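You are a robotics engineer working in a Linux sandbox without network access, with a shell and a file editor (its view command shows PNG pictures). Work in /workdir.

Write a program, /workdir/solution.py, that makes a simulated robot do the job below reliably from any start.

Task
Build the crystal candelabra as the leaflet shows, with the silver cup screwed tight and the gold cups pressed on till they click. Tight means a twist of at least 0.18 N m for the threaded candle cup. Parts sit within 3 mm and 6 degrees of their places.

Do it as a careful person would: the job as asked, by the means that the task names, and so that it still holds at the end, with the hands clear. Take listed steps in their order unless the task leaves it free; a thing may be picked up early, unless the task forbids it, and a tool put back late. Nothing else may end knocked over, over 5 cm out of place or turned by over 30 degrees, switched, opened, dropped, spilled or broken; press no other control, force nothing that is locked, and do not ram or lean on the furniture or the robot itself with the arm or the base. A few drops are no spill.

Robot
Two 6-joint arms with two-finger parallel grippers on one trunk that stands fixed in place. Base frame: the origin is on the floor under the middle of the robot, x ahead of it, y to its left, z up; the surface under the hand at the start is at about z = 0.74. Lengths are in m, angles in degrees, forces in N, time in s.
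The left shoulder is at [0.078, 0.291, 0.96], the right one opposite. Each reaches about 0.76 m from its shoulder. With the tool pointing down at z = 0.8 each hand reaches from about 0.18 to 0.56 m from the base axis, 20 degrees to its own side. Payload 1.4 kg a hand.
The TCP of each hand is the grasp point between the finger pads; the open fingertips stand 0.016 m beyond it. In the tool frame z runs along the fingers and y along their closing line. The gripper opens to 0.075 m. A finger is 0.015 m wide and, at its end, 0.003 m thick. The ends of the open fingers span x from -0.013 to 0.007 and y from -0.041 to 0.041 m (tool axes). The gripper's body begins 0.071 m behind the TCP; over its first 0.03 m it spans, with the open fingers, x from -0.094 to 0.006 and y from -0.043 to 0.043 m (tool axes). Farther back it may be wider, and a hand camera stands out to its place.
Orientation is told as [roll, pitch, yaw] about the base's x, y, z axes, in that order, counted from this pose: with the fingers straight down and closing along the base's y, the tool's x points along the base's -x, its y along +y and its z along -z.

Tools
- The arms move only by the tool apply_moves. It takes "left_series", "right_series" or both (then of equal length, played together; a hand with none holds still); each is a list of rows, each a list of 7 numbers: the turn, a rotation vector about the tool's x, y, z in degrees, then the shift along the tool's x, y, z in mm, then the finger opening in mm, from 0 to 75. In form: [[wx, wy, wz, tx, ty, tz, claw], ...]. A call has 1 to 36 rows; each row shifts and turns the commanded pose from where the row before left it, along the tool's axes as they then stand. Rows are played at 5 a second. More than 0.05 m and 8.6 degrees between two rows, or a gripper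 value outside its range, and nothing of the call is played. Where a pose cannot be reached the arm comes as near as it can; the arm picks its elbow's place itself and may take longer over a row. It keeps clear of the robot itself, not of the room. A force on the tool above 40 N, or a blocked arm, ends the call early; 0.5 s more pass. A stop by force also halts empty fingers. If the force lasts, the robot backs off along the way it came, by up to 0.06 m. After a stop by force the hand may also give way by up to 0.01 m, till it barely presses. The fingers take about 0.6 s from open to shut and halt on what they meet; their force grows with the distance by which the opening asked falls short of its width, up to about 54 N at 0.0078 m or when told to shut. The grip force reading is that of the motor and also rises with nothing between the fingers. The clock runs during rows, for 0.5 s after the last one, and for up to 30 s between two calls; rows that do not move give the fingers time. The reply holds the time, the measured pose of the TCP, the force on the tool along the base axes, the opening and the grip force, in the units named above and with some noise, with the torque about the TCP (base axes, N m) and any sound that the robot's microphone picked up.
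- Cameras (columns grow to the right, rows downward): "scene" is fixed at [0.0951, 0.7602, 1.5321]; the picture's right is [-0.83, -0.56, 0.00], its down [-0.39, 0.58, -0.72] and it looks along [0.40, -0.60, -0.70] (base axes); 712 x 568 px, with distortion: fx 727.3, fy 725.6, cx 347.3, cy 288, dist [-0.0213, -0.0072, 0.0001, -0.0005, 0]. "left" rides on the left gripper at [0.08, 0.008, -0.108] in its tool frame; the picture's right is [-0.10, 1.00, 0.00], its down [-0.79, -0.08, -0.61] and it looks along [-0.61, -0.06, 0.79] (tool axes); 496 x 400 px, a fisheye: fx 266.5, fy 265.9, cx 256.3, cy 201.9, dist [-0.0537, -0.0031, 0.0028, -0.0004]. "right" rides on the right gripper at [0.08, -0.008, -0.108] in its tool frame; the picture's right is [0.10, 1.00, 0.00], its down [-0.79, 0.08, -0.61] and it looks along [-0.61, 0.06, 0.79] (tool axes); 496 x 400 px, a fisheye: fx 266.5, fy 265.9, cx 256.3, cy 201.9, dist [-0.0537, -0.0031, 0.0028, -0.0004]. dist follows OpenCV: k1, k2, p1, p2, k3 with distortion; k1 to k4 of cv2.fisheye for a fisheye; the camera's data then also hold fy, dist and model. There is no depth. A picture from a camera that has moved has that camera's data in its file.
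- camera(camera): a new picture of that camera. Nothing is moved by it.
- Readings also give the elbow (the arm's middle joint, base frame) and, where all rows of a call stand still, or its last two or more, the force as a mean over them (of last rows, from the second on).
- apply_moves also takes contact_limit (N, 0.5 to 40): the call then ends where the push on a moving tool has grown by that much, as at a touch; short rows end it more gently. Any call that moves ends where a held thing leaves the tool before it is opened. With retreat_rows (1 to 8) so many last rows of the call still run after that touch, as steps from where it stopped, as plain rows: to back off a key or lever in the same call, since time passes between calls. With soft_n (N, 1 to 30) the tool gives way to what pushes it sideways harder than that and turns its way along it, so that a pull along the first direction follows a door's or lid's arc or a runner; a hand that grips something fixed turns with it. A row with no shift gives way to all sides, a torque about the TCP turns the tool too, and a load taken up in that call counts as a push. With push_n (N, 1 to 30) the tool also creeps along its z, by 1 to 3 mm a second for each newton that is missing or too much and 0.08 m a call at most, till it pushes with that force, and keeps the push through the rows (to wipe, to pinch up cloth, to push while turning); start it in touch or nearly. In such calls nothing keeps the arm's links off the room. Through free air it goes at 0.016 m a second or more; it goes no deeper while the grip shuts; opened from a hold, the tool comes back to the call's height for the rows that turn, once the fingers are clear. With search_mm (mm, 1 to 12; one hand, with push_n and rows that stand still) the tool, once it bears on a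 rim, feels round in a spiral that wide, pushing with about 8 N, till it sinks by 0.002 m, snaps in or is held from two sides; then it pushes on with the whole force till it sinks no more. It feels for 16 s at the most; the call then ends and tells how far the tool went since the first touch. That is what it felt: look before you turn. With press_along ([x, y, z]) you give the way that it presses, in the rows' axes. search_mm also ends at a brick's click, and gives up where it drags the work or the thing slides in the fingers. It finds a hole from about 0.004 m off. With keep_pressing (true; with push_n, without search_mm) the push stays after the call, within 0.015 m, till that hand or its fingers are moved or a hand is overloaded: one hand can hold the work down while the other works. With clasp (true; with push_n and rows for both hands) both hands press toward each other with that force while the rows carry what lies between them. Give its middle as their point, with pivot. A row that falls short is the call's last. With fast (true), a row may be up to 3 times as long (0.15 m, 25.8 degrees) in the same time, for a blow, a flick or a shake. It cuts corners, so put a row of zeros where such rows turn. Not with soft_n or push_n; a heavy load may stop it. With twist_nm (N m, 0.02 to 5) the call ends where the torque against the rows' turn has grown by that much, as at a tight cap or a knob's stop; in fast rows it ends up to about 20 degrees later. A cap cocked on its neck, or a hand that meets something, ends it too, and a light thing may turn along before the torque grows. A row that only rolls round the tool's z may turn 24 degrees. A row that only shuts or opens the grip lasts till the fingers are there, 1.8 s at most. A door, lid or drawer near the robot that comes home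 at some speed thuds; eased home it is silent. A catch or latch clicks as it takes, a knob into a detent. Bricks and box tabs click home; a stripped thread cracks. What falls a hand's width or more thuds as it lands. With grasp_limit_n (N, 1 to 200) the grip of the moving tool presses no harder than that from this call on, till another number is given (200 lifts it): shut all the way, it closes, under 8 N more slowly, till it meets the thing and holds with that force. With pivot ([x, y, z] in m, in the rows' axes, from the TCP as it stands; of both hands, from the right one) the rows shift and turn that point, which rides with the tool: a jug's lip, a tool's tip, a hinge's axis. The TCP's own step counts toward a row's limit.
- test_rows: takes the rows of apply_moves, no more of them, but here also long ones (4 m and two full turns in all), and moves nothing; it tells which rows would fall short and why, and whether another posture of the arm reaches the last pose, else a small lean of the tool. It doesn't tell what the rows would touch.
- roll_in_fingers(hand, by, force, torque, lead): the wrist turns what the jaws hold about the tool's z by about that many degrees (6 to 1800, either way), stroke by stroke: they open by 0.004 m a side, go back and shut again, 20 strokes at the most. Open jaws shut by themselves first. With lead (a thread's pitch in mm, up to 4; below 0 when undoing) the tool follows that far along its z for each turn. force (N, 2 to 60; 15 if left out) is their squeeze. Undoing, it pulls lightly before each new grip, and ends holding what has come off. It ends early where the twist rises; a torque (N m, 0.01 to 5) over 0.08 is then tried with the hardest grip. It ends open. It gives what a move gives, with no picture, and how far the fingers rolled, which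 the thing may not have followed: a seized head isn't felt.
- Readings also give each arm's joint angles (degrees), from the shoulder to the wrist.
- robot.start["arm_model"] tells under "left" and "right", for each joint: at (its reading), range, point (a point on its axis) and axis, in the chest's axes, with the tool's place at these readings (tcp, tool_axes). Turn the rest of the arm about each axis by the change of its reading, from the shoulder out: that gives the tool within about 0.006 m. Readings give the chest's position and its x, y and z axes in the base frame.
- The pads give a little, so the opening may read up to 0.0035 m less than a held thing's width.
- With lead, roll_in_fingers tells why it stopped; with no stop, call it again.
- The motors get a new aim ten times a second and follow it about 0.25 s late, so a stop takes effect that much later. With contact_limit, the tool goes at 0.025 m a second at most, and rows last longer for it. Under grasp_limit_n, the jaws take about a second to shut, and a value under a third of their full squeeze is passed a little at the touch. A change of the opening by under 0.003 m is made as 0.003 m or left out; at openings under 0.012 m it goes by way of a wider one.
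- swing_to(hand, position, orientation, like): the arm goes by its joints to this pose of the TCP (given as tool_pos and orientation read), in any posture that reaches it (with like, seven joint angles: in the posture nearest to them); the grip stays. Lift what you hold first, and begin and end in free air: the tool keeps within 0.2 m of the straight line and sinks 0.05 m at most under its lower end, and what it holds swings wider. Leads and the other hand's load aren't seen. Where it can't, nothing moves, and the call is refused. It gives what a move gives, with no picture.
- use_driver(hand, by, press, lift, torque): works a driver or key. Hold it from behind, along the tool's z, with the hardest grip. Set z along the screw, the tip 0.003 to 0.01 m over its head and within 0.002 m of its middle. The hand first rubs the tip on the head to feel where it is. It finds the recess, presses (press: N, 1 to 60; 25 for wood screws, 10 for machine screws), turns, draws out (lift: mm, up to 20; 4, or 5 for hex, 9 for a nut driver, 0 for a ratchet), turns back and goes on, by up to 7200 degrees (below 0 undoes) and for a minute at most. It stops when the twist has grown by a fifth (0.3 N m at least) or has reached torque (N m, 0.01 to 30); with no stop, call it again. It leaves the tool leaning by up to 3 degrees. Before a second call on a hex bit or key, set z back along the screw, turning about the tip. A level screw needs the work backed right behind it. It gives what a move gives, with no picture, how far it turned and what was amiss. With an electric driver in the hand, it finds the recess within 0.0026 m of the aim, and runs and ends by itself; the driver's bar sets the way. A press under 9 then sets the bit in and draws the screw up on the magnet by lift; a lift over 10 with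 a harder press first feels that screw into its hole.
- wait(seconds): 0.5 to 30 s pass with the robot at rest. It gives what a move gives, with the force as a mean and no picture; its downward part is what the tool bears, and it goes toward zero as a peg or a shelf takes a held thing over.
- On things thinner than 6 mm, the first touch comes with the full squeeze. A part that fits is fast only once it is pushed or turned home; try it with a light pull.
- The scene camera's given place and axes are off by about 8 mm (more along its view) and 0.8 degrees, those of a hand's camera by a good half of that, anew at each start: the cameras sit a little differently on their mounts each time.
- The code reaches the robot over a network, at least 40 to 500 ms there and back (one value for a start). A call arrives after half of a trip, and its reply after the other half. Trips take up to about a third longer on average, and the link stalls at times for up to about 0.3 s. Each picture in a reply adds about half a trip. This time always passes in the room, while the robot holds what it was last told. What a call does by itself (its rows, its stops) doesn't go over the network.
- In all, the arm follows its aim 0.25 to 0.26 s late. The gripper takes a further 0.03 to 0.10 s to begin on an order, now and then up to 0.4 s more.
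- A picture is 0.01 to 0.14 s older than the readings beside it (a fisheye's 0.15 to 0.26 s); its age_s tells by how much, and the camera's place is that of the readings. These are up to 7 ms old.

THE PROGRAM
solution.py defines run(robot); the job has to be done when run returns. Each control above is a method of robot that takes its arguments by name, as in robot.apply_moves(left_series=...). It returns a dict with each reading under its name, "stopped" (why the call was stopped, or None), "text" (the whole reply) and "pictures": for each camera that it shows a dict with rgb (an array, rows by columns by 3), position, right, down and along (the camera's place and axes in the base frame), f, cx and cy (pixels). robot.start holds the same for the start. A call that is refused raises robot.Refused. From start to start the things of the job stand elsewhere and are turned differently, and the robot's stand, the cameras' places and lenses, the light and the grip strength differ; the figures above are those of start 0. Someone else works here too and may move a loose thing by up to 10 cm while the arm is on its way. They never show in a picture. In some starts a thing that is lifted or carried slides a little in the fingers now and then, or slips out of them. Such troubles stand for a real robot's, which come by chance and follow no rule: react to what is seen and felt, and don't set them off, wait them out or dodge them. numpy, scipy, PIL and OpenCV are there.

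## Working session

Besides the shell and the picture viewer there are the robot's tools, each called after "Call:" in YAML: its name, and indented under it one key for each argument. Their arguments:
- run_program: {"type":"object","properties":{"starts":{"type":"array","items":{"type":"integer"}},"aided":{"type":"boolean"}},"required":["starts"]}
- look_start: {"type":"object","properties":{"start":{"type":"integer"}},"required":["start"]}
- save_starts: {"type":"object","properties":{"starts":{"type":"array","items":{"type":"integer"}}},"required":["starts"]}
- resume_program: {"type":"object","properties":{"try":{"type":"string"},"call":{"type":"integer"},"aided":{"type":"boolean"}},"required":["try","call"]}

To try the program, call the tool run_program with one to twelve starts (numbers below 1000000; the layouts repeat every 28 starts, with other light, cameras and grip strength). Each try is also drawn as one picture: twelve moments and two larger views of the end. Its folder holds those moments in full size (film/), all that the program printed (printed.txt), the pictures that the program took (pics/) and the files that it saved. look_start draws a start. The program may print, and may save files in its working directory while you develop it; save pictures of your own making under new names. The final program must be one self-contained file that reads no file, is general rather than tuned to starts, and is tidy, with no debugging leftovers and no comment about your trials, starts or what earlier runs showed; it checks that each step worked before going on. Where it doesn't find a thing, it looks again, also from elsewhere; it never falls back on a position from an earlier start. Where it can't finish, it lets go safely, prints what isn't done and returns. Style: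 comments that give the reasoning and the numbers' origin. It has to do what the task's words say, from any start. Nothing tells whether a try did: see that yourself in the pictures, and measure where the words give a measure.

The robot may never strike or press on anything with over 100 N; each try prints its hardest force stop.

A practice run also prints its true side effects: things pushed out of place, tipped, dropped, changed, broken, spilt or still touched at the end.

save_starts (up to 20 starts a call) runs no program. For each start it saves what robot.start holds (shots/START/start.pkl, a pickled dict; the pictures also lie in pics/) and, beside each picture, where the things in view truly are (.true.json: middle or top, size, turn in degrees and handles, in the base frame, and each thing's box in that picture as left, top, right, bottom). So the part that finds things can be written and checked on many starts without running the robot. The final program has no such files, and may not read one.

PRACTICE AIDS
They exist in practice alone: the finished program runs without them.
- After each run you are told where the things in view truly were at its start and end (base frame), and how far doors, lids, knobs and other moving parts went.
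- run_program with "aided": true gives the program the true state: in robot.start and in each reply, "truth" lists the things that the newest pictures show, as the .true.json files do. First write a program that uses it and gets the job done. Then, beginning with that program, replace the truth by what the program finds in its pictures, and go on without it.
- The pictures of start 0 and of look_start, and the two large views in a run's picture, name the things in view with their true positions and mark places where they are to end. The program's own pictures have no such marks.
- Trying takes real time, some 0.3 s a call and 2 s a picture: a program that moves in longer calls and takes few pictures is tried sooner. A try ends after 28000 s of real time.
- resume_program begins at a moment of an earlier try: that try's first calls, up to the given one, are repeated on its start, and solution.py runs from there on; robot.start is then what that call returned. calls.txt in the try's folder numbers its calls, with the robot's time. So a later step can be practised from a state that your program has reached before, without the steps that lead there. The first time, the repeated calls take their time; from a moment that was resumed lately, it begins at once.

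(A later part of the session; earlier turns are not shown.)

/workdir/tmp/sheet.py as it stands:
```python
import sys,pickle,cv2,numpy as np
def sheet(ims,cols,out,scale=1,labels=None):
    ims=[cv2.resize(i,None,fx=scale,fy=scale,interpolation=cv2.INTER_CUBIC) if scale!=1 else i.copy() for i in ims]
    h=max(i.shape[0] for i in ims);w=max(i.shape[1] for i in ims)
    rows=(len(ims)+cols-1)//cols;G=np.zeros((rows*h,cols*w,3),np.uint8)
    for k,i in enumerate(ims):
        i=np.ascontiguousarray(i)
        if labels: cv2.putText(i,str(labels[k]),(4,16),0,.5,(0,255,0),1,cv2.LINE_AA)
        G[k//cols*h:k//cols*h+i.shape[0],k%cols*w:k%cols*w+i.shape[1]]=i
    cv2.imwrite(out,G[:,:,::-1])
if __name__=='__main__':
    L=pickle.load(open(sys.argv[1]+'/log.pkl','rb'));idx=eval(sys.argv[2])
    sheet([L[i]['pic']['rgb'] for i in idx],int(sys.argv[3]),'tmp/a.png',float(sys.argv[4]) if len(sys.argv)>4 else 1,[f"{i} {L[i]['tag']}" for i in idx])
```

```bash
cd /workdir; cat tmp/lib.py; cat tmp/h6.py; cat tmp/dbg.py
```

```text
import glob,pickle,sys,time
sys.path.insert(0,'/workdir/tmp')
from sheet import sheet
for _f in sorted(glob.glob('/workdir/src/[0-9]*.py')): exec(compile(open(_f).read(),_f,'exec'))
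np.set_printoptions(precision=2,suppress=True,linewidth=170)
def overlay(p,bodies,others=(),size=400,zoom=None,centre=None,gain=1.3,draw=True):
    """crop round the bodies with their model edges"""
    c=p.project(bodies[0].middle if centre is None else centre)
    r=zoom or max(14,1.25*bodies[0].shape.radius*p.focal[0]/norm(bodies[0].middle-p.camera.p))
    k=size/(2*r);M=np.array([[-k,0,size/2+k*c[0]],[0,-k,size/2+k*c[1]]])
    im=cv2.warpAffine(np.clip(p.rgb*gain,0,255).astype('u1'),M,(size,size),flags=cv2.INTER_CUBIC)
    if draw:
        pts,t,w=visible_edges(bodies,p,list(others))
        for x in p.project(pts)@M[:,:2].T+M[:,2]: cv2.circle(im,(int(x[0]*8),int(x[1]*8)),8,(0,255,0),-1,cv2.LINE_AA,3)
    return im
exec(open('/workdir/src/x_dev.py').read().split("DEV={")[0].split("def overlay")[0])
class _R:
    def __init__(s,reading): s.start=reading;s.n=0
def raw(run,n,cls=None):
    """rig and picture as they were at that picture of a dev run"""
    d=pickle.load(open(glob.glob(f'/workdir/runs/{run}/raw/{n:04d}.pkl')[0],'rb'))
    if d['clutter'] is None: d['clutter']=np.zeros((0,3))
    rig=(cls or Fitter)(_R(d['reading']));restore(rig,d);a=rig.arms[d['hand']]
    p=Picture(d['data'],a.model,a.gap,a.other.bodies(),a.load);p.n=n
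    return rig,p
def raws(run): return sorted(int(f[-8:-4]) for f in glob.glob(f'/workdir/runs/{run}*/raw/*.pkl'))
from fake import *
import time
for run,ck in (('041_start14',9),('041_start11',15)):
    rig=fake(run,ck=ck)
    for a in rig.arms.values(): print(a.hand,a.tool.p,a.tool.axis,a.q/DEG,why(a,a.q))
    seat=rig.seat(ck);c,reach,puts=rig.plan(rig.loose(seat.shape),seat.entered());arm=reach.arm;arm.claw=reach.opening
    print(arm.hand,reach.part.middle,c,puts is None)
    for off in (reach.way+UP*.06,reach.way):
        q=arm.joints(reach.tool.shifted(off));print(q/DEG,why(arm,q))
    for x in joint_line(arm.q,q,0.03): print('  ',why(arm,x))
import sys,glob,cv2,os
from sheet import sheet
run=glob.glob(f'/workdir/runs/{sys.argv[1]}*')[0];a,b=(int(sys.argv[2]),int(sys.argv[3])) if len(sys.argv)>3 else (0,9999)
F=[f for f in sorted(glob.glob(run+'/dbg/*.jpg'),key=lambda f:int(f[:-4].split('_')[-1])) if a<=int(os.path.basename(f)[:4])<=b]
print(len(F));sheet([cv2.imread(f)[:,:,::-1] for f in F[:30]],min(len(F),5),'/workdir/tmp/a.png')
```

```bash
cd /workdir; cat src/40_fit.py src/47_chart.py
```

```text
# ======================================================================================
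# Fitting shapes to the edges in pictures
# ======================================================================================

def sample(image, pixels, mode=cv2.INTER_LINEAR):
    """The image's values at any array of pixels; zero outside."""
    spots = np.ascontiguousarray(pixels, np.float32).reshape(-1, 2)
    padded = np.zeros((-(-len(spots) // 1024) * 1024 + 1024, 2), np.float32)
    padded[:len(spots)] = spots
    values = cv2.remap(image, padded.reshape(-1, 1024, 2), None, mode)
    return values.reshape((-1,) + image.shape[2:])[:len(spots)].reshape(pixels.shape[:-1] + image.shape[2:])


class EdgeMap:
    """A picture's colour gradients, and from them how strongly an edge of each direction shows."""

    # Brightness and two colour differences. Those count more, since shadows leave them alone.
    CHANNELS = np.array([[0.33, 0.34, 0.33], [0.8, -0.8, 0], [0.4, 0.4, -0.8]], np.float32)

    def __init__(self, rgb):
        image = cv2.GaussianBlur(rgb.astype(np.float32) @ self.CHANNELS.T, (0, 0), 0.6)
        self.dx, self.dy = (cv2.Scharr(image, cv2.CV_32F, *d) / 32 for d in ((1, 0), (0, 1)))
        xx, yy, xy = ((a * b).sum(2) for a, b in ((self.dx, self.dx), (self.dy, self.dy), (self.dx, self.dy)))
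        self.grain = math.sqrt(np.percentile((xx + yy)[100:300, 100:400], 30)) + 0.2
        usual = cv2.GaussianBlur(xx + yy, (0, 0), 1.5) + (2.5 * self.grain) ** 2
        # Doubled-angle form: against a curve's doubled normal it gives about 1 on an edge along the
        # curve, -1 on one across it, and nothing on average in clutter.
        field = np.stack([xx - yy, 2 * xy], -1) / usual[..., None]
        self.fields = {0: field / np.maximum(norm(field), 1)[..., None]}

    def agreement(self, pixels, normals, blur=0):
        if blur not in self.fields:
            self.fields[blur] = cv2.GaussianBlur(self.fields[0], (0, 0), blur) * math.hypot(1, blur)
        field, x, y = sample(self.fields[blur], pixels), normals[..., 0], normals[..., 1]
        return field[..., 0] * (x * x - y * y) + field[..., 1] * 2 * x * y

    def peaks(self, pixels, normals, reach):
        """Edges met along each normal: their offsets (pixels) and their strengths (0 to 1, 0 for none)."""
        steps = np.arange(-reach - 0.5, reach + 0.6, 0.5)
        spots = pixels[:, None] + normals[:, None] * steps[:, None]
        dx, dy = sample(self.dx, spots, cv2.INTER_CUBIC), sample(self.dy, spots, cv2.INTER_CUBIC)
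        x, y = normals[:, 0, None, None], normals[:, 1, None, None]
        across, along = norm(dx * x + dy * y), norm(dy * x - dx * y)
        before, here, after = across[:, :-2], across[:, 1:-1], across[:, 2:]
        offset = steps[1:-1] + 0.25 * (after - before) / np.maximum(2 * here - before - after, 1e-6)
        clear = np.maximum(here**2 - 3 * along[:, 1:-1] ** 2, 0)
        strength = clear / (here**2 + (3 * self.grain) ** 2) * np.sqrt(here / (across.max(1)[:, None] + 1e-6))
        peak = (here > before) & (here >= after)
        return np.where(peak, offset, 0), strength * peak


def freedom(shift, tilt=0.0, spin=0.0, axes=np.eye(3)):
    """How far a pose may be off (one sigma), as columns of turn and shift, in the given axes."""
    sizes = np.r_[tilt, tilt, spin, np.broadcast_to(shift, 3)]
    return (np.kron(np.eye(2), axes) * sizes)[:, sizes > 0]


class Guess:
    """Bodies that move as one, their freedom about a pivot, and how far from it their edges count."""

    def __init__(self, bodies, free, pivot=None, within=np.inf):
        self.bodies, self.free, self.within = bodies, free, within
        self.pivot = bodies[0].middle if pivot is None else pivot
        self.start, self.state = [body.pose for body in bodies], np.zeros(free.shape[1])
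        self.score = self.seen = 0.0

    def set(self, state):
        self.state, move = state, self.free @ state
        for body, pose in zip(self.bodies, self.start):
            body.pose = pose.turned(turn(move[:3]), self.pivot).shifted(move[3:])

    @property
    def centre(self):
        return self.pivot + self.free[3:] @ self.state

    def edges(self, picture, others):
        edges = visible_edges(self.bodies, picture, others)
        return [column[norm(edges[0] - self.centre) < self.within] for column in edges]


def visible_edges(bodies, picture, others):
    """Edge points of the bodies that the picture shows: places, tangents and weights (pixels of edge)."""
    eye, found = picture.camera.p, []
    for body in bodies:
        points, tangents, normals, weights = body.shape.edges(body.pose.local(eye))
        found.append((body.pose @ points, tangents @ body.pose.R.T, normals @ body.pose.R.T, weights))
    points, tangents, normals, weights = [np.concatenate(column) for column in zip(*found)]
    keep = np.nonzero(sample(picture.free, picture.project(points), cv2.INTER_NEAREST))[0]
    keep = keep[~hidden(points[keep] + 0.4 * MM * normals[keep], eye, list(bodies) + others + picture.others)]
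    points, tangents = points[keep], tangents[keep]
    shown = norm(np.cross(tangents, unit(points - eye))) * picture.focal[0] / norm(points - eye)
    return points, tangents, weights[keep] * shown


def edge_normals(picture, points, tangents):
    pixels = picture.project(points)
    return pixels, unit(picture.project(points + 1e-4 * tangents) - pixels)[..., ::-1] * [1, -1]


def search(guess, pictures, others, count=600, blur=1.0):
    """Move the guess to where it agrees best with the pictures (turning it by a few degrees at most).

    Tries `count` states over its freedom, then more round the best of them; returns the best merit.
    """
    random, centre, views = np.random.default_rng(0), guess.centre, [guess.edges(p, others) for p in pictures]

    def merits(states, blur):
        moves = (states - guess.state) @ guess.free.T
        R, total = turn(moves[:, :3]).transpose(0, 2, 1), -2 * (states**2).sum(1)
        for picture, (points, tangents, weights) in zip(pictures, views):
            every = len(points) // 100 + 1
            pixels, normals = edge_normals(picture, centre + moves[:, None, 3:] + (points[::every] - centre) @ R, tangents[::every] @ R)
            total += picture.edges.agreement(pixels, normals, blur) @ weights[::every] * every
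        return total

    size = len(guess.state)
    states = np.r_[[guess.state], random.normal(0, 1.1, (count, size))]
    best = states[np.argsort(-merits(states, blur))[:8]]
    states = (best + random.normal(0, min(0.4, 1.5 * count ** (-1 / size)), (count // 16, 8, size))).reshape(-1, size)
    states = np.r_[best, states]
    total = merits(states, min(blur, 1.0))
    guess.set(states[np.argmax(total)])
    return total.max()


def fit(guesses, pictures, others=(), reach=4.0, play=1.0):
    """Draw the guesses onto the pictures' edges, from up to `reach` pixels away.

    Each camera may be off a little too, alike for all guesses, so their places relative to each
    other come out better than their own. Sets each guess's score (0 to 1) and pixels of edge seen.
    """
    ends = np.cumsum([0] + [len(g.state) for g in guesses] + [6] * len(pictures))
    blocks = [slice(a, b) for a, b in zip(ends, ends[1:])]
    loose, nudges = np.r_[[0.1 * DEG] * 3, [0.3 * MM] * 3] * play, np.zeros((len(pictures), 6))
    tolerances = np.r_[np.geomspace(reach / 2, 0.6, 5), 0.6]
    for round_, tolerance in enumerate(tolerances):
        if round_ % 3 == 0:
            rest = [list(others) + [b for h in guesses if h is not g for b in h.bodies] for g in guesses]
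            edges = [[g.edges(p, r) for p in pictures] for g, r in zip(guesses, rest)]
            frames = [g.bodies[0].pose.inv() for g in guesses]
        now = np.concatenate([g.state for g in guesses] + [nudges.ravel()])
        H, b = np.eye(len(now)), -now
        for guess, block, frame, views in zip(guesses, blocks, frames, edges):
            moved, guess.score, guess.seen = guess.bodies[0].pose @ frame, 0.0, 1e-6
            for picture, own, nudge, (points, tangents, weights) in zip(pictures, blocks[len(guesses):], nudges * loose, views):
                if not len(points):
                    continue
                eye = picture.camera.p
                points, tangents = moved @ points, tangents @ moved.R.T
                shown = points + nudge[3:] + np.cross(nudge[:3], points - eye)
                pixels, normals = edge_normals(picture, shown, tangents)
                offsets, strengths = picture.edges.peaks(pixels, normals, max(2.0, round(2.5 * tolerance)))
                pull = strengths * np.exp(-0.5 * (offsets / tolerance) ** 2)
                miss, sure = (pull * offsets).sum(1) / (pull.sum(1) + 1e-9), pull.max(1)
                slope = ((picture.project(shown[:, None] + 1e-5 * np.eye(3)) - pixels[:, None]) * normals[:, None]).sum(2) / 1e-5
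                J = np.zeros((len(points), len(now)))
                J[:, block] = np.c_[np.cross(points - guess.centre, slope), slope] @ guess.free
                J[:, own] = np.c_[np.cross(points - eye, slope), slope] * loose
                # An edge's errors hang together over some 8 pixels of its length.
                weighted = J.T * (weights * sure / 8 / tolerance**2)
                H, b = H + weighted @ J, b + weighted @ miss
                guess.score, guess.seen = guess.score + weights @ sure, guess.seen + weights.sum()
            guess.score /= guess.seen
        spread = np.linalg.inv(H)
        now = now + 1.3 * spread @ b
        for guess, block in zip(guesses, blocks):
            guess.set(now[block])
            guess.spread = guess.free @ spread[block, block] @ guess.free.T
        nudges = now[ends[len(guesses)]:].reshape(-1, 6)
    return nudges * loose


# ======================================================================================
# Finding things on the table
# ======================================================================================

MAT_EDGE = 0.27  # the grey mat begins somewhat nearer than this; before it the table is bare wood
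OBLONG = (CROSS_ARM, EMPTY_BLOCK, CANDLE_BLOCK)
# The colours of things, the main one first, as `tints` gives them (red over green, green over blue).
GOLD, DULL_GOLD, WOOD, GREY = (0.25, 0.72), (0.18, 0.5), (0.31, 0.4), (0, 0)
COLOURS = {FOOT: [GOLD], CROSS_ARM: [GOLD, DULL_GOLD], RING: [DULL_GOLD, GOLD], GOLD_CUP: [DULL_GOLD, GOLD],
           EMPTY_BLOCK: [WOOD], CANDLE_BLOCK: [WOOD], DISH: [GREY], LARGE_BALL: [GREY], SILVER_CUP: [(0.12, 0.03)],
           SMALL_BALL: [(0.44, -0.12)], DROP: [(0.28, -0.44), (0.12, -0.2), GOLD, DULL_GOLD], CANDLE: [(0.3, -0.05)]}


def grid(*axes):
    return np.stack(np.meshgrid(*axes, indexing="ij"), -1)


def disc(radius):
    return cv2.getStructuringElement(cv2.MORPH_ELLIPSE, (2 * radius + 1, 2 * radius + 1))


def tints(picture):
    """Per pixel: brightness, red over green, green over blue (logarithms) and edge strength, less those of the mat."""
    mix = np.array([[1 / 3, 1 / 3, 1 / 3], [1, -1, 0], [0, 1, -1]], np.float32)
    logs = np.log(cv2.GaussianBlur(picture.rgb.astype(np.float32), (0, 0), 0.7) + 8) @ mix.T
    slope = np.sqrt(sum((cv2.Scharr(logs, cv2.CV_32F, *d) ** 2).sum(2) for d in ((1, 0), (0, 1)))) / 32
    values = np.dstack([logs, cv2.GaussianBlur(slope, (0, 0), 1.5)])
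    # Most of what lies in the arms' reach is bare mat.
    pixels = picture.project(grid(np.arange(0.25, 0.65, 0.01), np.arange(-0.55, 0.55, 0.01), [TABLE]))
    shown = sample(picture.free, pixels, cv2.INTER_NEAREST) > 0
    return values - np.median(sample(values, pixels[shown]) if shown.sum() > 50 else values[picture.free > 0], 0)


def oddness(values):
    """How little such tints look like the mat or a shadow on it: from 1 on, something is there."""
    return np.maximum.reduce([values[..., 3] / 0.035, norm(values[..., 1:3]) / 0.07, values[..., 0] / 0.35])


def resting(shape, tilt, yaw):
    """The pose in which a shape rests on the table with its middle over the origin."""
    R = about(2, yaw) @ about(1, tilt)
    return Pose(R, np.r_[-(R @ shape.middle)[:2], TABLE - (shape.hull @ R[2]).min()])


class Chart:
    """The table from above, as most of the pictures that look past the known bodies agree on it.

    Each cell holds the tints there and the slant of the lines of sight (x and y per height).
    `barred` marks cells that an earlier chart has shown to lie under some wide thing.
    """

    CELL, LEVEL = 2 * MM, TABLE + 8 * MM
    CELLS = grid(np.arange(0.14, 0.86, CELL), np.arange(-0.76, 0.76, CELL), [LEVEL])[:, :, 0]

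    def __init__(self, pictures, known, barred=False):
        self.pictures, self.barred = pictures, barred
        layers = np.full((len(pictures),) + self.CELLS.shape[:2] + (6,), np.nan, np.float16)
        for layer, picture in zip(layers, pictures):
            way = picture.camera.p - self.CELLS
            steep = norm(way[..., :2]) < 1.4 * way[..., 2]
            pixels = picture.project(self.CELLS[steep])
            shown = sample(picture.blank(picture.free.copy(), known + picture.others), pixels, cv2.INTER_NEAREST)
            values = np.c_[sample(tints(picture), pixels), way[steep][:, :2] / way[steep][:, 2:]]
            layer[steep] = np.where(shown[:, None], values, np.nan)
        layers.sort(0)
        middle = np.maximum(np.isfinite(layers[..., 0]).sum(0) - 1, 0) // 2
        self.values = np.nan_to_num(np.take_along_axis(layers, middle[None, :, :, None], 0)[0].astype(np.float32))

    def footprint(self, body):
        """The cells under a body that stands over the origin, on a square round it."""
        half = int(body.shape.radius / self.CELL) + 7
        mask = np.zeros((2 * half + 1, 2 * half + 1), np.uint8)
        for solid in body.shape.solids:
            dots = (body.pose @ solid.creases[0])[:, 1::-1] / self.CELL + half
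            cv2.fillConvexPoly(mask, cv2.convexHull((dots * 4).astype(np.int32)), 1, shift=2)
        return mask

    def erase(self, body, margin=12 * MM):
        near = norm(self.CELLS - body.middle) < body.shape.radius + margin
        near[near] = body.distance(self.CELLS[near]) < margin
        self.values[near, :4] = 0

    def wide(self):
        """The cells under things much wider than any small part, such as the leaflet; the bare wood in front is none."""
        odd = (oddness(self.values) > 0.6) & (self.CELLS[..., 0] > MAT_EDGE)
        return self.barred | (cv2.dilate(cv2.erode(odd.astype(np.uint8), disc(19)), disc(21)) > 0)

    def seeds(self, shape, tilt, count):
        """The likeliest places of a shape that rests with this tilt: how likely, and the poses worth trying there."""
        odd = np.clip(oddness(self.values), 0, 1)
        alike = np.exp(-0.5 * (norm(self.values[:, :, None, 1:3] - COLOURS[shape]) / 0.13) ** 2) * odd[..., None]
        # Its main colour has to be near, and it is no piece of something much wider than itself.
        evidence = np.minimum(alike.max(2), cv2.dilate(alike[..., 0], disc(11)))
        if shape not in OBLONG and shape is not FOOT:
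            evidence *= ~self.wide()
        yaws = np.arange(0, 180, 5) if shape in OBLONG else np.arange(0, 360, 20) if tilt % 180 else [0]
        bodies, maps = [Body(shape, resting(shape, tilt * DEG, yaw * DEG)) for yaw in yaws], []
        for inside in map(self.footprint, bodies):
            beside = cv2.dilate(inside, disc(6)) - cv2.dilate(inside, disc(3))
            maps.append(cv2.filter2D(evidence, -1, inside / inside.sum() - 0.8 * beside / beside.sum()))
        maps, seeds = np.array(maps), []
        # What stands higher than the chart's level shows too far from the cameras.
        places = self.CELLS[..., :2] + self.values[..., 4:] * (min(bodies[0].middle[2], TABLE + 30 * MM) - self.LEVEL)
        in_reach = (np.hypot(places[..., 0] - 0.06, np.abs(places[..., 1]) - 0.3) < 0.79) & (places[..., 0] > 0.17)
        best = maps.max(0) * in_reach
        while len(seeds) < count and best.max() > 0.12:
            apart = norm(self.CELLS - self.CELLS[np.unravel_index(best.argmax(), best.shape)])
            near, at = maps[:, apart < 9 * MM], places[apart < 9 * MM]
            good = np.nonzero(near.max(1) >= (1 if shape in OBLONG else 0.75) * near.max())[0]
            seeds.append((best.max(), [bodies[k].pose.shifted(np.r_[at[near[k].argmax()], 0]) for k in good]))
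            best[apart < max(28 * MM, 0.6 * shape.radius)] = 0
        return seeds

    def clutter(self):
        """Surface dots of whatever else stands on the mat, as high as no two pictures show the mat behind it."""
        odd = cv2.morphologyEx((oddness(self.values) > 1).astype(np.uint8), cv2.MORPH_OPEN, disc(3))
        odd = ndimage.binary_fill_holes(odd & (self.CELLS[..., 0] > MAT_EDGE))[::4, ::4]
        heights = np.arange(2, 320, 8) * MM
        points = (self.CELLS[::4, ::4] * [1, 1, 0])[:, :, None] + UP * (TABLE + heights[:, None])
        through = np.zeros((odd.sum(), len(heights)))
        for picture in self.pictures:
            bare = picture.blank(picture.free & (oddness(tints(picture)) < 0.6), picture.others)
            below = points[odd][..., 2] < picture.camera.p[2] - 0.03
            through += below * sample(cv2.erode(bare, disc(1)), picture.project(points[odd]), cv2.INTER_NEAREST)
        solid = np.zeros(points.shape[:3], bool)
        solid[odd] = np.logical_and.accumulate(through < 2, 1)
        return points[solid & ~ndimage.binary_erosion(solid, border_value=1)]


def best_views(body, pictures, others, count):
    """The pictures that show most of a body."""
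    dots = body.dots()[::max(1, len(body.shape.dots) // 24)]
    worth = []
    for picture in pictures:
        shown = dots[sample(picture.free, picture.project(dots), cv2.INTER_NEAREST) > 0]
        if len(shown):
            shown = shown[~hidden(shown + UP * 8 * MM, picture.camera.p, others + picture.others)]
        worth.append(len(shown) / norm(picture.camera.p - body.middle) ** 2)
    return [pictures[k] for k in np.argsort(worth)[::-1][:count] if worth[k] > 0]


def on_table(bodies, shift, spin, rise=0.0):
    """A guess for a body that, with all that it bears, may have been shifted and turned on the table."""
    upright = bodies[0].shape not in OBLONG and abs(bodies[0].pose.axis[2]) > 0.99
    return Guess(bodies, freedom([shift, shift, rise], 0, 0 if upright else spin))


def try_poses(shape, poses, pictures, others, rise=0.0):
    """Fit a shape from the most promising of these poses; returns the best guess, with its score."""
    views = best_views(Body(shape, poses[0]), pictures, others, 8)
    shift, spin = (9 * MM, 3 * DEG) if shape in OBLONG else (5 * MM, 7 * DEG)
    guesses = [on_table([Body(shape, pose)], shift, spin, max(rise - 1.5 * MM, 0)) for pose in poses]
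    if len(guesses) > 5:
        guesses = sorted(guesses, key=lambda guess: -search(guess, views[:5], others, 400, 1.5))[:5]
    for k, rough in enumerate(guesses):
        search(rough, views, others, 600, 1.5)
        guesses[k] = on_table(rough.bodies, 2 * MM, spin / 2, rise)
        search(guesses[k], views, others, 600)
        fit([guesses[k]], views, others)
    return max(guesses, key=lambda guess: guess.score)
```

```bash
cd /workdir; cat src/20_cam.py src/30_shapes.py src/32_parts.py
```

```text
# ======================================================================================
# Pictures, and the calibration of both arms from them
# ======================================================================================

class Picture:
    """One picture of a hand camera with the camera's true place."""

    def __init__(self, data, model, gap, others=(), load=NO_LOAD):
        self.model, self.hand, self.others = model, model.hand, list(others)
        self.rgb = np.asarray(data["rgb"], np.uint8)
        self.focal = np.array([data["f"], data["fy"]])
        self.middle = np.array([data["cx"], data["cy"]])
        self.bend = np.r_[np.asarray(data["dist"], float)[::-1], 1.0]
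        axes = np.array([data["right"], data["down"], data["along"]]).T
        told = Pose(turn(rotvec(axes)), data["position"])
        self.read = inverse(model.stated, told @ camera_mount(self.hand).inv())
        self.torque = model.torque(self.read, load)
        self.place()
        self.free = self.off_gripper(gap)

    def edges(self):
        return EdgeMap(self.rgb)

    def off_gripper(self, gap):
        """The pixels that show neither the hand's own gripper nor the black rim of the fisheye."""
        lit = cv2.blur(self.rgb.max(2), (3, 3)) > 14
        rows, columns = np.indices(lit.shape)
        centre = np.hypot(columns - self.middle[0], rows - self.middle[1]) < 0.9 * self.focal[0]
        free = cv2.erode((lit | centre).astype(np.uint8), np.ones((9, 9), np.uint8), borderValue=0)
        return self.blank(free, gripper(self.hand, self.tool, gap)[:3])

    def blank(self, mask, bodies):
        """Clear the pixels of a mask that show these bodies, and three more all round."""
        for body in bodies:
            for solid in body.shape.solids:
                local = self.camera.local(body.pose @ solid.creases[0])
                if len(local := local[local[:, 2] > 0]):
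                    outline = cv2.convexHull((self.pixels(local) * 4).astype(np.int32))
                    cv2.fillConvexPoly(mask, outline, 0, shift=2)
                    cv2.polylines(mask, [outline], True, 0, 6, shift=2)
        return mask

    def place(self, nudge=np.zeros(6)):
        """Place the camera by the arm's model, nudged by a small turn and shift."""
        camera = self.model.camera(self.read, self.torque)
        self.camera = Pose(turn(nudge[:3]) @ camera.R, camera.p + nudge[3:])
        self.tool = self.camera @ self.model.mount.inv()

    def pixels(self, local):
        """Pixels of points given in the camera's own axes (OpenCV's fisheye model)."""
        off = np.hypot(local[..., 0], local[..., 1])
        theta = np.arctan2(off, local[..., 2])
        reach = theta * np.polyval(self.bend, np.minimum(theta, 1.4) ** 2) / np.maximum(off, 1e-9)
        return self.middle + self.focal * local[..., :2] * reach[..., None]

    def project(self, points):
        return self.pixels(self.camera.local(points))

    def local_rays(self, pixels):
        xy = (pixels - self.middle) / self.focal
        theta = reach = np.maximum(norm(xy), 1e-9)
        for _ in range(8):
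            theta = reach / np.polyval(self.bend, theta**2)
        return np.concatenate([xy * (np.sin(theta) / reach)[..., None], np.cos(theta)[..., None]], -1)

    def rays(self, pixels):
        return self.local_rays(pixels) @ self.camera.R.T

    def on_level(self, pixels, z):
        rays = self.rays(pixels)
        return self.camera.p + rays * ((z - self.camera.p[2]) / np.minimum(rays[..., 2], -1e-3))[..., None]



# ======================================================================================
# Shapes. One description serves to keep clear of a thing (signed distance, surface dots)
# and to find it in a picture (the edges that it shows from a given eye).
# ======================================================================================

def spaced(length, step):
    """Evenly spread shares of a length, about a step apart."""
    count = max(1, int(math.ceil(length / step)))
    return (np.arange(count) + 0.5) / count


class Lathe:
    """A turned solid: its section as (radius, height) corners in mm, anticlockwise."""

    CELL, BORDER = 0.2 * MM, 12 * MM

    def __init__(self, section, at=(0, 0, 0)):
        self.at, self.corners = np.array(at) * MM, np.array(section, float) * MM
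        self.sides = np.roll(self.corners, -1, 0) - self.corners
        self.normals = unit(self.sides[:, ::-1] * [1, -1])
        self.outer = 2 * self.corners[:, 0] + self.sides[:, 0] > 0  # the axis itself is no surface
        self.low = np.array([0, self.corners[:, 1].min() - self.BORDER])
        self.high = self.corners.max(0) + self.BORDER
        self.table = None
        self.creases = self.rings()

    def around(self, rz, angle):
        return flat(angle) * rz[..., :1] + UP * rz[..., 1:]

    def rings(self):
        """Points on the corner circles: place, tangent, the two faces' normals, length."""
        counts = np.where(self.corners[:, 0] > 0, np.clip(self.corners[:, 0] * 3200, 20, 90), 0).astype(int)
        k = np.repeat(np.arange(len(counts)), counts)
        angle = np.concatenate([spaced(n, 1) for n in counts if n]) * 2 * math.pi
        return (self.at + self.around(self.corners[k], angle), flat(angle + math.pi / 2),
                self.around(self.normals[k - 1], angle), self.around(self.normals[k], angle),
                2 * math.pi * self.corners[k, 0] / counts[k])

    def flanks(self, eye):
        """Points on the straight lines along which the cones turn away from the eye."""
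        eye = eye - self.at
        with np.errstate(divide="ignore", invalid="ignore"):
            cos = (((self.corners - [0, eye[2]]) * self.normals).sum(1) / (self.normals[:, 0] * norm(eye[:2])))
        sides = np.nonzero(self.outer & (np.abs(cos) < 1))[0]
        shares = [spaced(norm(self.sides[k]), 2 * MM) for k in sides] * 2
        counts = np.array([len(s) for s in shares], int)
        k = np.repeat(np.r_[sides, sides], counts)
        angle = math.atan2(eye[1], eye[0]) + np.arccos(cos[k]) * np.repeat([1] * len(sides) + [-1] * len(sides), counts)
        rz = self.corners[k] + self.sides[k] * np.concatenate(shares + [[]])[:, None]
        return (self.at + self.around(rz, angle), self.around(unit(self.sides[k]), angle),
                self.around(self.normals[k], angle), norm(self.sides[k]) / np.repeat(counts, counts))

    def distance(self, points):
        if self.table is None:
            rz = np.stack(np.meshgrid(*[np.arange(a, b + self.CELL, self.CELL) for a, b in zip(self.low, self.high)],
                                      indexing="ij"), -1)
            gap, inside = np.full(rz.shape[:2], 1.0), np.zeros(rz.shape[:2], bool)
            for corner, side in zip(self.corners[self.outer], self.sides[self.outer]):
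                off = rz - corner
                gap = np.minimum(gap, norm(off - np.clip(off @ side / (side @ side), 0, 1)[..., None] * side))
                if side[1]:
                    share = (off[..., 1] + 1e-8) / side[1]
                    inside ^= (share >= 0) & (share < 1) & (off[..., 0] < share * side[0])
            self.table = np.where(inside, -gap, gap)
        points = points - self.at
        r, z = np.hypot(points[..., 0], points[..., 1]), points[..., 2]
        near_r, near_z = np.minimum(r, self.high[0]), np.clip(z, self.low[1], self.high[1])
        gap = self.table[(near_r / self.CELL + 0.5).astype(int), ((near_z - self.low[1]) / self.CELL + 0.5).astype(int)]
        return gap + 0.7 * np.hypot(r - near_r, z - near_z)

    def dots(self, step):
        rz = np.concatenate([corner + side * (spaced(norm(side), step)[:, None] - 0.5 / math.ceil(norm(side) / step))
                             for corner, side in zip(self.corners[self.outer], self.sides[self.outer])]
                            + [self.corners[~self.outer]])
        return self.at + np.concatenate([self.around(p, 2 * math.pi * spaced(p[0] * 8, step)) for p in rz])


class Convex:
    """The hull of some corners (mm)."""

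    def __init__(self, corners):
        self.corners = np.array(corners, float) * MM
        hull = ConvexHull(self.corners)
        self.faces, self.planes = hull.simplices, np.unique(hull.equations.round(6), axis=0)
        rows = []
        for i, neighbours in enumerate(hull.neighbors):
            for corner, k in enumerate(neighbours):
                one, two = hull.equations[[i, k], :3]
                if i < k and one @ two < 0.9999:
                    a, b = self.corners[np.delete(self.faces[i], corner)]
                    shares = spaced(norm(b - a), 2.5 * MM)
                    rows += [(a + (b - a) * s, unit(b - a), one, two, norm(b - a) / len(shares)) for s in shares]
        self.creases = [np.array(column) for column in zip(*rows)]

    @staticmethod
    def box(x, y, z):
        return Convex([(a, b, c) for a in x for b in y for c in z])

    def flanks(self, eye):
        return np.zeros((0, 3)), np.zeros((0, 3)), np.zeros((0, 3)), np.zeros(0)

    def distance(self, points):
        return (points @ self.planes[:, :3].T + self.planes[:, 3]).max(-1)

    def dots(self, step):
        dots = [self.corners]
        for a, b, c in self.corners[self.faces]:
            u, v = np.meshgrid(*[np.linspace(0, 1, int(norm(side) / step * 2) + 2) for side in (b - a, c - a)])
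            dots.append(a + u[u + v <= 1, None] * (b - a) + v[u + v <= 1, None] * (c - a))
        return np.concatenate(dots)


def thin_out(points, step):
    return points[np.sort(np.unique(np.round(points / step).astype(int), axis=0, return_index=True)[1])]


class Shape:
    """A union of solids."""

    def __init__(self, name, solids, step=3.0):
        self.name, self.solids = name, solids
        dots = np.concatenate([solid.dots(step * MM) for solid in solids])
        self.hull = dots[ConvexHull(dots).vertices]
        self.corners = thin_out(self.hull, 10 * MM)
        self.dots = thin_out(np.r_[self.hull, dots], 0.8 * step * MM)
        self.middle = (dots.min(0) + dots.max(0)) / 2
        self.radius = norm(dots - self.middle).max()
        self.creases = [np.concatenate(column) for column in zip(*[solid.creases for solid in solids])]

    def distance(self, points):
        return np.minimum.reduce([solid.distance(points) for solid in self.solids])

    def edges(self, eye):
        """Outlines and sharp creases that face the eye: points, tangents, outward normals, weights."""
        points, tangents, one, two, length = self.creases
        front = ((eye - points) * one).sum(1) > 0, ((eye - points) * two).sum(1) > 0
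        outline = front[0] != front[1]
        keep = outline | (front[0] & front[1] & ((one * two).sum(1) < 0.75))
        found = [(points[keep], tangents[keep], unit(one + two)[keep], (length * np.where(outline, 1, 0.6))[keep])]
        return [np.concatenate(column) for column in zip(*found, *[solid.flanks(eye) for solid in self.solids])]


class Body:
    """A shape at a pose."""

    def __init__(self, shape, pose):
        self.shape, self.pose = shape, pose

    @property
    def middle(self):
        return self.pose @ self.shape.middle

    def dots(self):
        return self.pose @ self.shape.dots

    def distance(self, points):
        return self.shape.distance(self.pose.local(points))


def hidden(points, eye, bodies):
    """Which points a body or the table hides from the eye (by marching along each line of sight)."""
    way, far = unit(eye - points), norm(eye - points)
    blocked = points[:, 2] < TABLE - 2 * MM
    for body in bodies:
        along = ((body.middle - points) * way).sum(1)
        half = np.sqrt(np.maximum(body.shape.radius**2 - norm(body.middle - points) ** 2 + along**2, 0))
        gone, end = np.maximum(along - half, 0), np.minimum(along + half, far - 15 * MM)
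        live = np.nonzero(~blocked & (gone < end))[0]
        start, heading = body.pose.local(points), way @ body.pose.R
        while len(live):
            gap = body.shape.distance(start[live] + heading[live] * gone[live, None])
            blocked[live[gap < 0]] = True
            gone[live] += np.maximum(gap, 1 * MM + 0.02 * gone[live])
            live = live[(gap >= 0) & (gone[live] < end[live])]
    return blocked


# The kit's parts, each upright as in the leaflet with its lowest point at the origin. The sections
# (mm) are fitted to close-up pictures of the parts, good to about 0.3 mm.

def bead(radius, height):
    """A faceted ball with flat ends and a bore."""
    end, belt = (0.52 * radius, 0), (0.87 * radius, 0.2 * height)
    half = [(4.4, 0), end, belt]
    return Lathe(half + [(radius, height / 2)] + [(r, height - z) for r, z in half[::-1]])


def cup(stem, bore):
    """A candle cup on a stem of this length."""
    return Lathe([(bore, 0), (9, 0), (9, stem), (14.5, stem + 5), (14.5, stem + 27), (12.5, stem + 27), (11, stem + 22),
                  (11, stem + 5), (0, stem + 5), (0, stem + 2), (3.8, stem + 2), (3.8, 1.5)])


ROD_TOP = 170
FOOT = Shape("foot", [Lathe([(0, 0), (66, 0), (66, 9.5), (61.5, 12.7), (20, 19.3), (14, 26), (0, 26)]),
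                      Lathe([(0, 20), (3.6, 20), (3.6, ROD_TOP - 1.7), (2.4, ROD_TOP), (0, ROD_TOP)])], 4)
LARGE_BALL = Shape("large ball", [bead(21, 34)])
SMALL_BALL = Shape("small ball", [bead(18, 30)])
RING = Shape("spacer ring", [Lathe([(5.7, 0), (10.5, 0), (14, 2.2), (14, 11.8), (10.5, 14), (5.7, 14), (4.4, 12), (4.4, 2)])])
DISH = Shape("drip dish", [Lathe([(5.5, 0), (24.5, 0), (27, 3), (27, 12), (23.5, 12), (23.5, 4), (5.5, 4)])])
DROP = Shape("drop", [Lathe([(0, 0), (4.2, 13), (4, 47), (8, 47), (8, 57), (5, 60), (3.5, 60), (2.5, 62.5), (0, 62.5)])], 2)
GOLD_CUP = Shape("gold cup", [cup(8, 5.3)])
SILVER_CUP = Shape("silver cup", [cup(14, 4.4)])
CANDLE = Shape("candle", [Lathe([(0, 0), (10.2, 0), (10.2, 89), (1.5, 89), (4, 95), (0, 106)])])
POST = [(0, 0), (12.8, 0), (12.8, 10), (7.3, 15), (7.3, 19), (12, 25), (12, 28), (3.9, 28), (3.9, 39.5), (2.3, 42), (0, 42)]
POSTS = np.array([(120, 0, 0), (-120, 0, 0)])
EYES = np.array([(60, 0, 0), (-60, 0, 0), (0, 60, 0), (0, -60, 0)])
CROSS_ARM = Shape("cross arm", [
    Lathe([(5.6, 0), (14, 0), (14, 16), (5.6, 16), (4.4, 14), (4.4, 2)]), *[Lathe(POST, at) for at in POSTS],
    *[Lathe([(6.2, 0), (10.5, 0), (10.5, 10), (6.2, 10)], at) for at in EYES],
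    *[Convex.box((s * a, s * b), (-5.3, 5.3), (0, 10)) for s in (1, -1) for a, b in ((11, 53), (67, 110))],
    *[Convex.box((-5.3, 5.3), (s * 11, s * 53), (0, 10)) for s in (1, -1)]])
# The two wooden blocks that belong to the kit's packing: an empty one, and the one that the candles stand in.
EMPTY_BLOCK = Shape("empty block", [Convex.box((-100, 100), (-22, 22), (0, 56))], 5)
CANDLE_BLOCK = Shape("candle block", [Convex.box((-95, 95), (-27, 27), (0, 26))], 5)
CANDLE_HOLES = np.array([(-62, 0, 5), (0, 0, 5), (62, 0, 5)])

# Weight (N) and the height of its middle (mm), from the arm's lag with the part in hand.
WEIGHTS = {FOOT: (13.5, 9), LARGE_BALL: (0.8, 17), SMALL_BALL: (0.5, 15), RING: (0.4, 7), DISH: (0.3, 4), DROP: (0.2, 47),
           GOLD_CUP: (0.5, 16), SILVER_CUP: (0.5, 20), CANDLE: (0.25, 42), CROSS_ARM: (3.0, 8)}

# The gripper in the tool frame (mm), carved from pictures that each hand took of the other. A finger
# is given with its pad at y = 0, as rows of height, back edge, front edge and thickness.
FINGER_ROWS = (((16, -2, 7, 3), (0, -17.5, 7.3, 6.5)), ((0, -17.5, 7.3, 6.5), (-40, -64, 8, 23), (-55, -90, 8, 29)),
               ((-55, -90, 8, 29), (-70, -90, 8, 29)))
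FINGERS = [Shape("finger", [Convex([(x, s * y, z) for z, back, front, thick in rows for x in (back, front)
                                    for y in (0, thick)]) for rows in FINGER_ROWS], 5) for s in (1, -1)]
PALM = Shape("palm", [Convex.box((-95, 7), (-44, 44), (-88, -69)), Convex.box((-95, -35), (-44, 44), (-69, -56)),
                      Lathe([(0, -205), (31, -205), (31, -84), (0, -84)], (-44, 0, 0))], 8)
CAMERA = {hand: Shape("camera", [Convex.box((74, 101), np.array([-13, 13]) + 8 * side, (-134, -107)),
                                 Convex.box((-15, 76), np.array([-5, 5]) + 8 * side, (-126, -114))], 6)
          for hand, side in SIDE.items()}


def gripper(hand, tool, gap):
    """The bodies of a hand at a tool pose, fingers first."""
    half = tool.R[..., 1] * np.asarray(gap)[..., None] / 2
    fingers = [Body(shape, tool.shifted(side * half)) for shape, side in zip(FINGERS, (1, -1))]
    return fingers + [Body(PALM, tool), Body(CAMERA[hand], tool)]


# Generous hulls of the upper arm, the forearm and the wrist, each in its link's axes (mm).
LINK_SHAPES = {1: Shape("upper arm", [Convex.box((-40, 40), (-48, 48), (-40, 304))], 15),
               2: Shape("forearm", [Convex([(x + a, y, z + b) for x, z in ((0, 0), (50, 60), (245, 60))
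                                            for a in (-36, 36) for b in (-36, 36) for y in (-40, 40)])], 12),
               3: Shape("wrist", [Convex.box((-30, 108), (-36, 36), (-34, 82))], 10)}
```

```bash
cd /workdir; cat tmp/sv.py; cat tmp/h7.py | head -40; cat tmp/h8.py | head -60; cat tmp/e_reach.py
```

```text
from lib import *
import os
from lib import _R
NAMES={'candelabra foot':FOOT,'large crystal ball':LARGE_BALL,'spacer ring':RING,'cross arm':CROSS_ARM,'small crystal ball':SMALL_BALL,'drip dish':DISH,'taper candle':CANDLE,'crystal drop':DROP,'threaded candle cup':SILVER_CUP,'push-on candle cup':GOLD_CUP}
def survey(s,calibrated=True):
    """rig, pictures, truth of the saved survey of a start"""
    if isinstance(s,str):
        d=glob.glob(f'/workdir/runs/{s}')[0];f=d+'/survey.pkl'
        L=[dict(pickle.load(open(x,'rb')),truth=None) for x in sorted(glob.glob(d+'/raw/*.pkl'))[:38]]
    else: f=sorted(glob.glob(f'/workdir/runs/03[1-3]_start{s}/survey.pkl'))[-1];L=pickle.load(open(f,'rb'))
    rig=Builder(_R(L[0]['reading']));P=[];T={}
    c=f.replace('survey','cal');known=calibrated and os.path.exists(c)
    if known:
        E,N=pickle.load(open(c,'rb'))
        for h in HANDS: rig.arms[h].model.set(E[h])
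    for e in L:
        rig.reading=e['reading'];a=rig.arms[e['hand']];P.append(Picture(e['data'],a.model,a.gap,a.other.bodies()))
        for t in e['truth'] or []: T[(t['name'],tuple(np.round(np.array(t['centre'])/.004)))]=t
    if known:
        for p,n in zip(P,N): p.place(n)
    elif calibrated:
        t=time.time();cal=Calibration({h:a.model for h,a in rig.arms.items()})
        for p in P: cal.add(p)
        r=cal.solve();print('calibrated',s,round(r,2),len(cal.points),int(cal.support.min()),round(time.time()-t,1))
        pickle.dump(({h:a.model.errors for h,a in rig.arms.items()},cal.nudges),open(c,'wb'))
    return rig,P,list(T.values())
def world(s,cls=None,pictures=True):
    """levelled rig of a start after take_stock, with its pictures"""
    d=pickle.load(open(f'/workdir/tmp/worlds/{s}.pkl','rb'));rig=(cls or Fitter)(_R(d['reading']))
    if not pictures: restore(rig,d);return rig
    r0,P,T=survey(s);restore(rig,d)
    X=rig.arms['left'].model.base@r0.arms['left'].model.base.inv()
    for p in P: p.camera,p.tool=X@p.camera,X@p.tool
    return rig,P,T
from lib import *
rows=[]
for f in sorted(glob.glob('/workdir/runs/0[34][189]_start*/raw/*.pkl')):
    d=pickle.load(open(f,'rb'));h=d['hand'];r=d['reading']
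    roll,pitch,yaw=np.array(r[h+'_orientation'])*DEG
    T=Pose(about(2, yaw) @ about(1, pitch) @ about(0, roll) @ np.diag([-1.0, 1, -1]), r[h+'_tool_pos'])
    q=inverse(stated_base(h),T)/DEG;rows.append((q[2],q[4],norm(np.array(r[h+'_contact_force']))))
A=np.array(rows)
for lo in range(-75,10,5):
    m=(A[:,0]>=lo)&(A[:,0]<lo+5)
    if m.any(): print(lo,m.sum(),np.percentile(A[m,2],[50,90,100]))
for lo in range(40,90,10):
    m=(abs(A[:,1])>=lo)&(abs(A[:,1])<lo+10)
    if m.any(): print('q5',lo,m.sum(),np.percentile(A[m,2],[50,90,100]))
from lib import *
rows=[];names=[]
for f in sorted(glob.glob('/workdir/runs/0[34][189]_start*/raw/*.pkl')):
    d=pickle.load(open(f,'rb'));r=d['reading']
    if d['n']<80: continue
    for h in HANDS:
        roll,pitch,yaw=np.array(r[h+'_orientation'])*DEG
        T=Pose(about(2, yaw) @ about(1, pitch) @ about(0, roll) @ np.diag([-1.0, 1, -1]), r[h+'_tool_pos'])
        m=ArmModel(h);m.set(d['arms'][h]['err']);q=inverse(m.stated,T);load=d['arms'][h]['load']
        t=m.true_joints(q,m.torque(q,load));lag=inverse(m.stated,Pose(*d['arms'][h]['aim']))-q+load_torque(m.base,t,load)/STIFFNESS
        rows.append(np.r_[q,t,lag]/DEG);names.append(f[14:]+h[0])
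A=np.array(rows);np.save('h8.npy',A)
for j in range(6): print(j,'read',A[:,j].min().round(1),A[:,j].max().round(1),'true',A[:,6+j].min().round(1),A[:,6+j].max().round(1))
seen=set()
for k in np.argsort(-A[:,9])[:160]:
    key=(names[k][:11],round(A[k,9],0))
    if key not in seen: seen.add(key);print(names[k],'read %.1f true %.1f lag %.1f'%tuple(A[k,[3,9,15]]),A[k,10:12])
print('big lags');seen=set()
for k in np.nonzero(np.abs(A[:,12:]).max(1)>2)[0]:
    key=(names[k][:11],*np.round(A[k,6:12]))
    if key not in seen: seen.add(key);print(names[k],A[k,6:12].round(0),A[k,12:].round(1))
def run(robot):
    r=Counted(robot);rig=Builder(r);arm=rig.arms['left']
    def go(row,n=1):
        x=r.apply_moves(left_series=[row+[75]]*n+[[0]*6+[75]]*2);print(row,n,x['left_tool_pos'],x['left_orientation'],x['left_joint angles'],x['stopped'])
    print(robot.start['left_tool_pos'],robot.start['left_joint angles'])
    go([0,0,0,0,0,-20],5)
    go([0,0,0,0,0,0],1)
    go([0,0,0,0,0,20],5)
```

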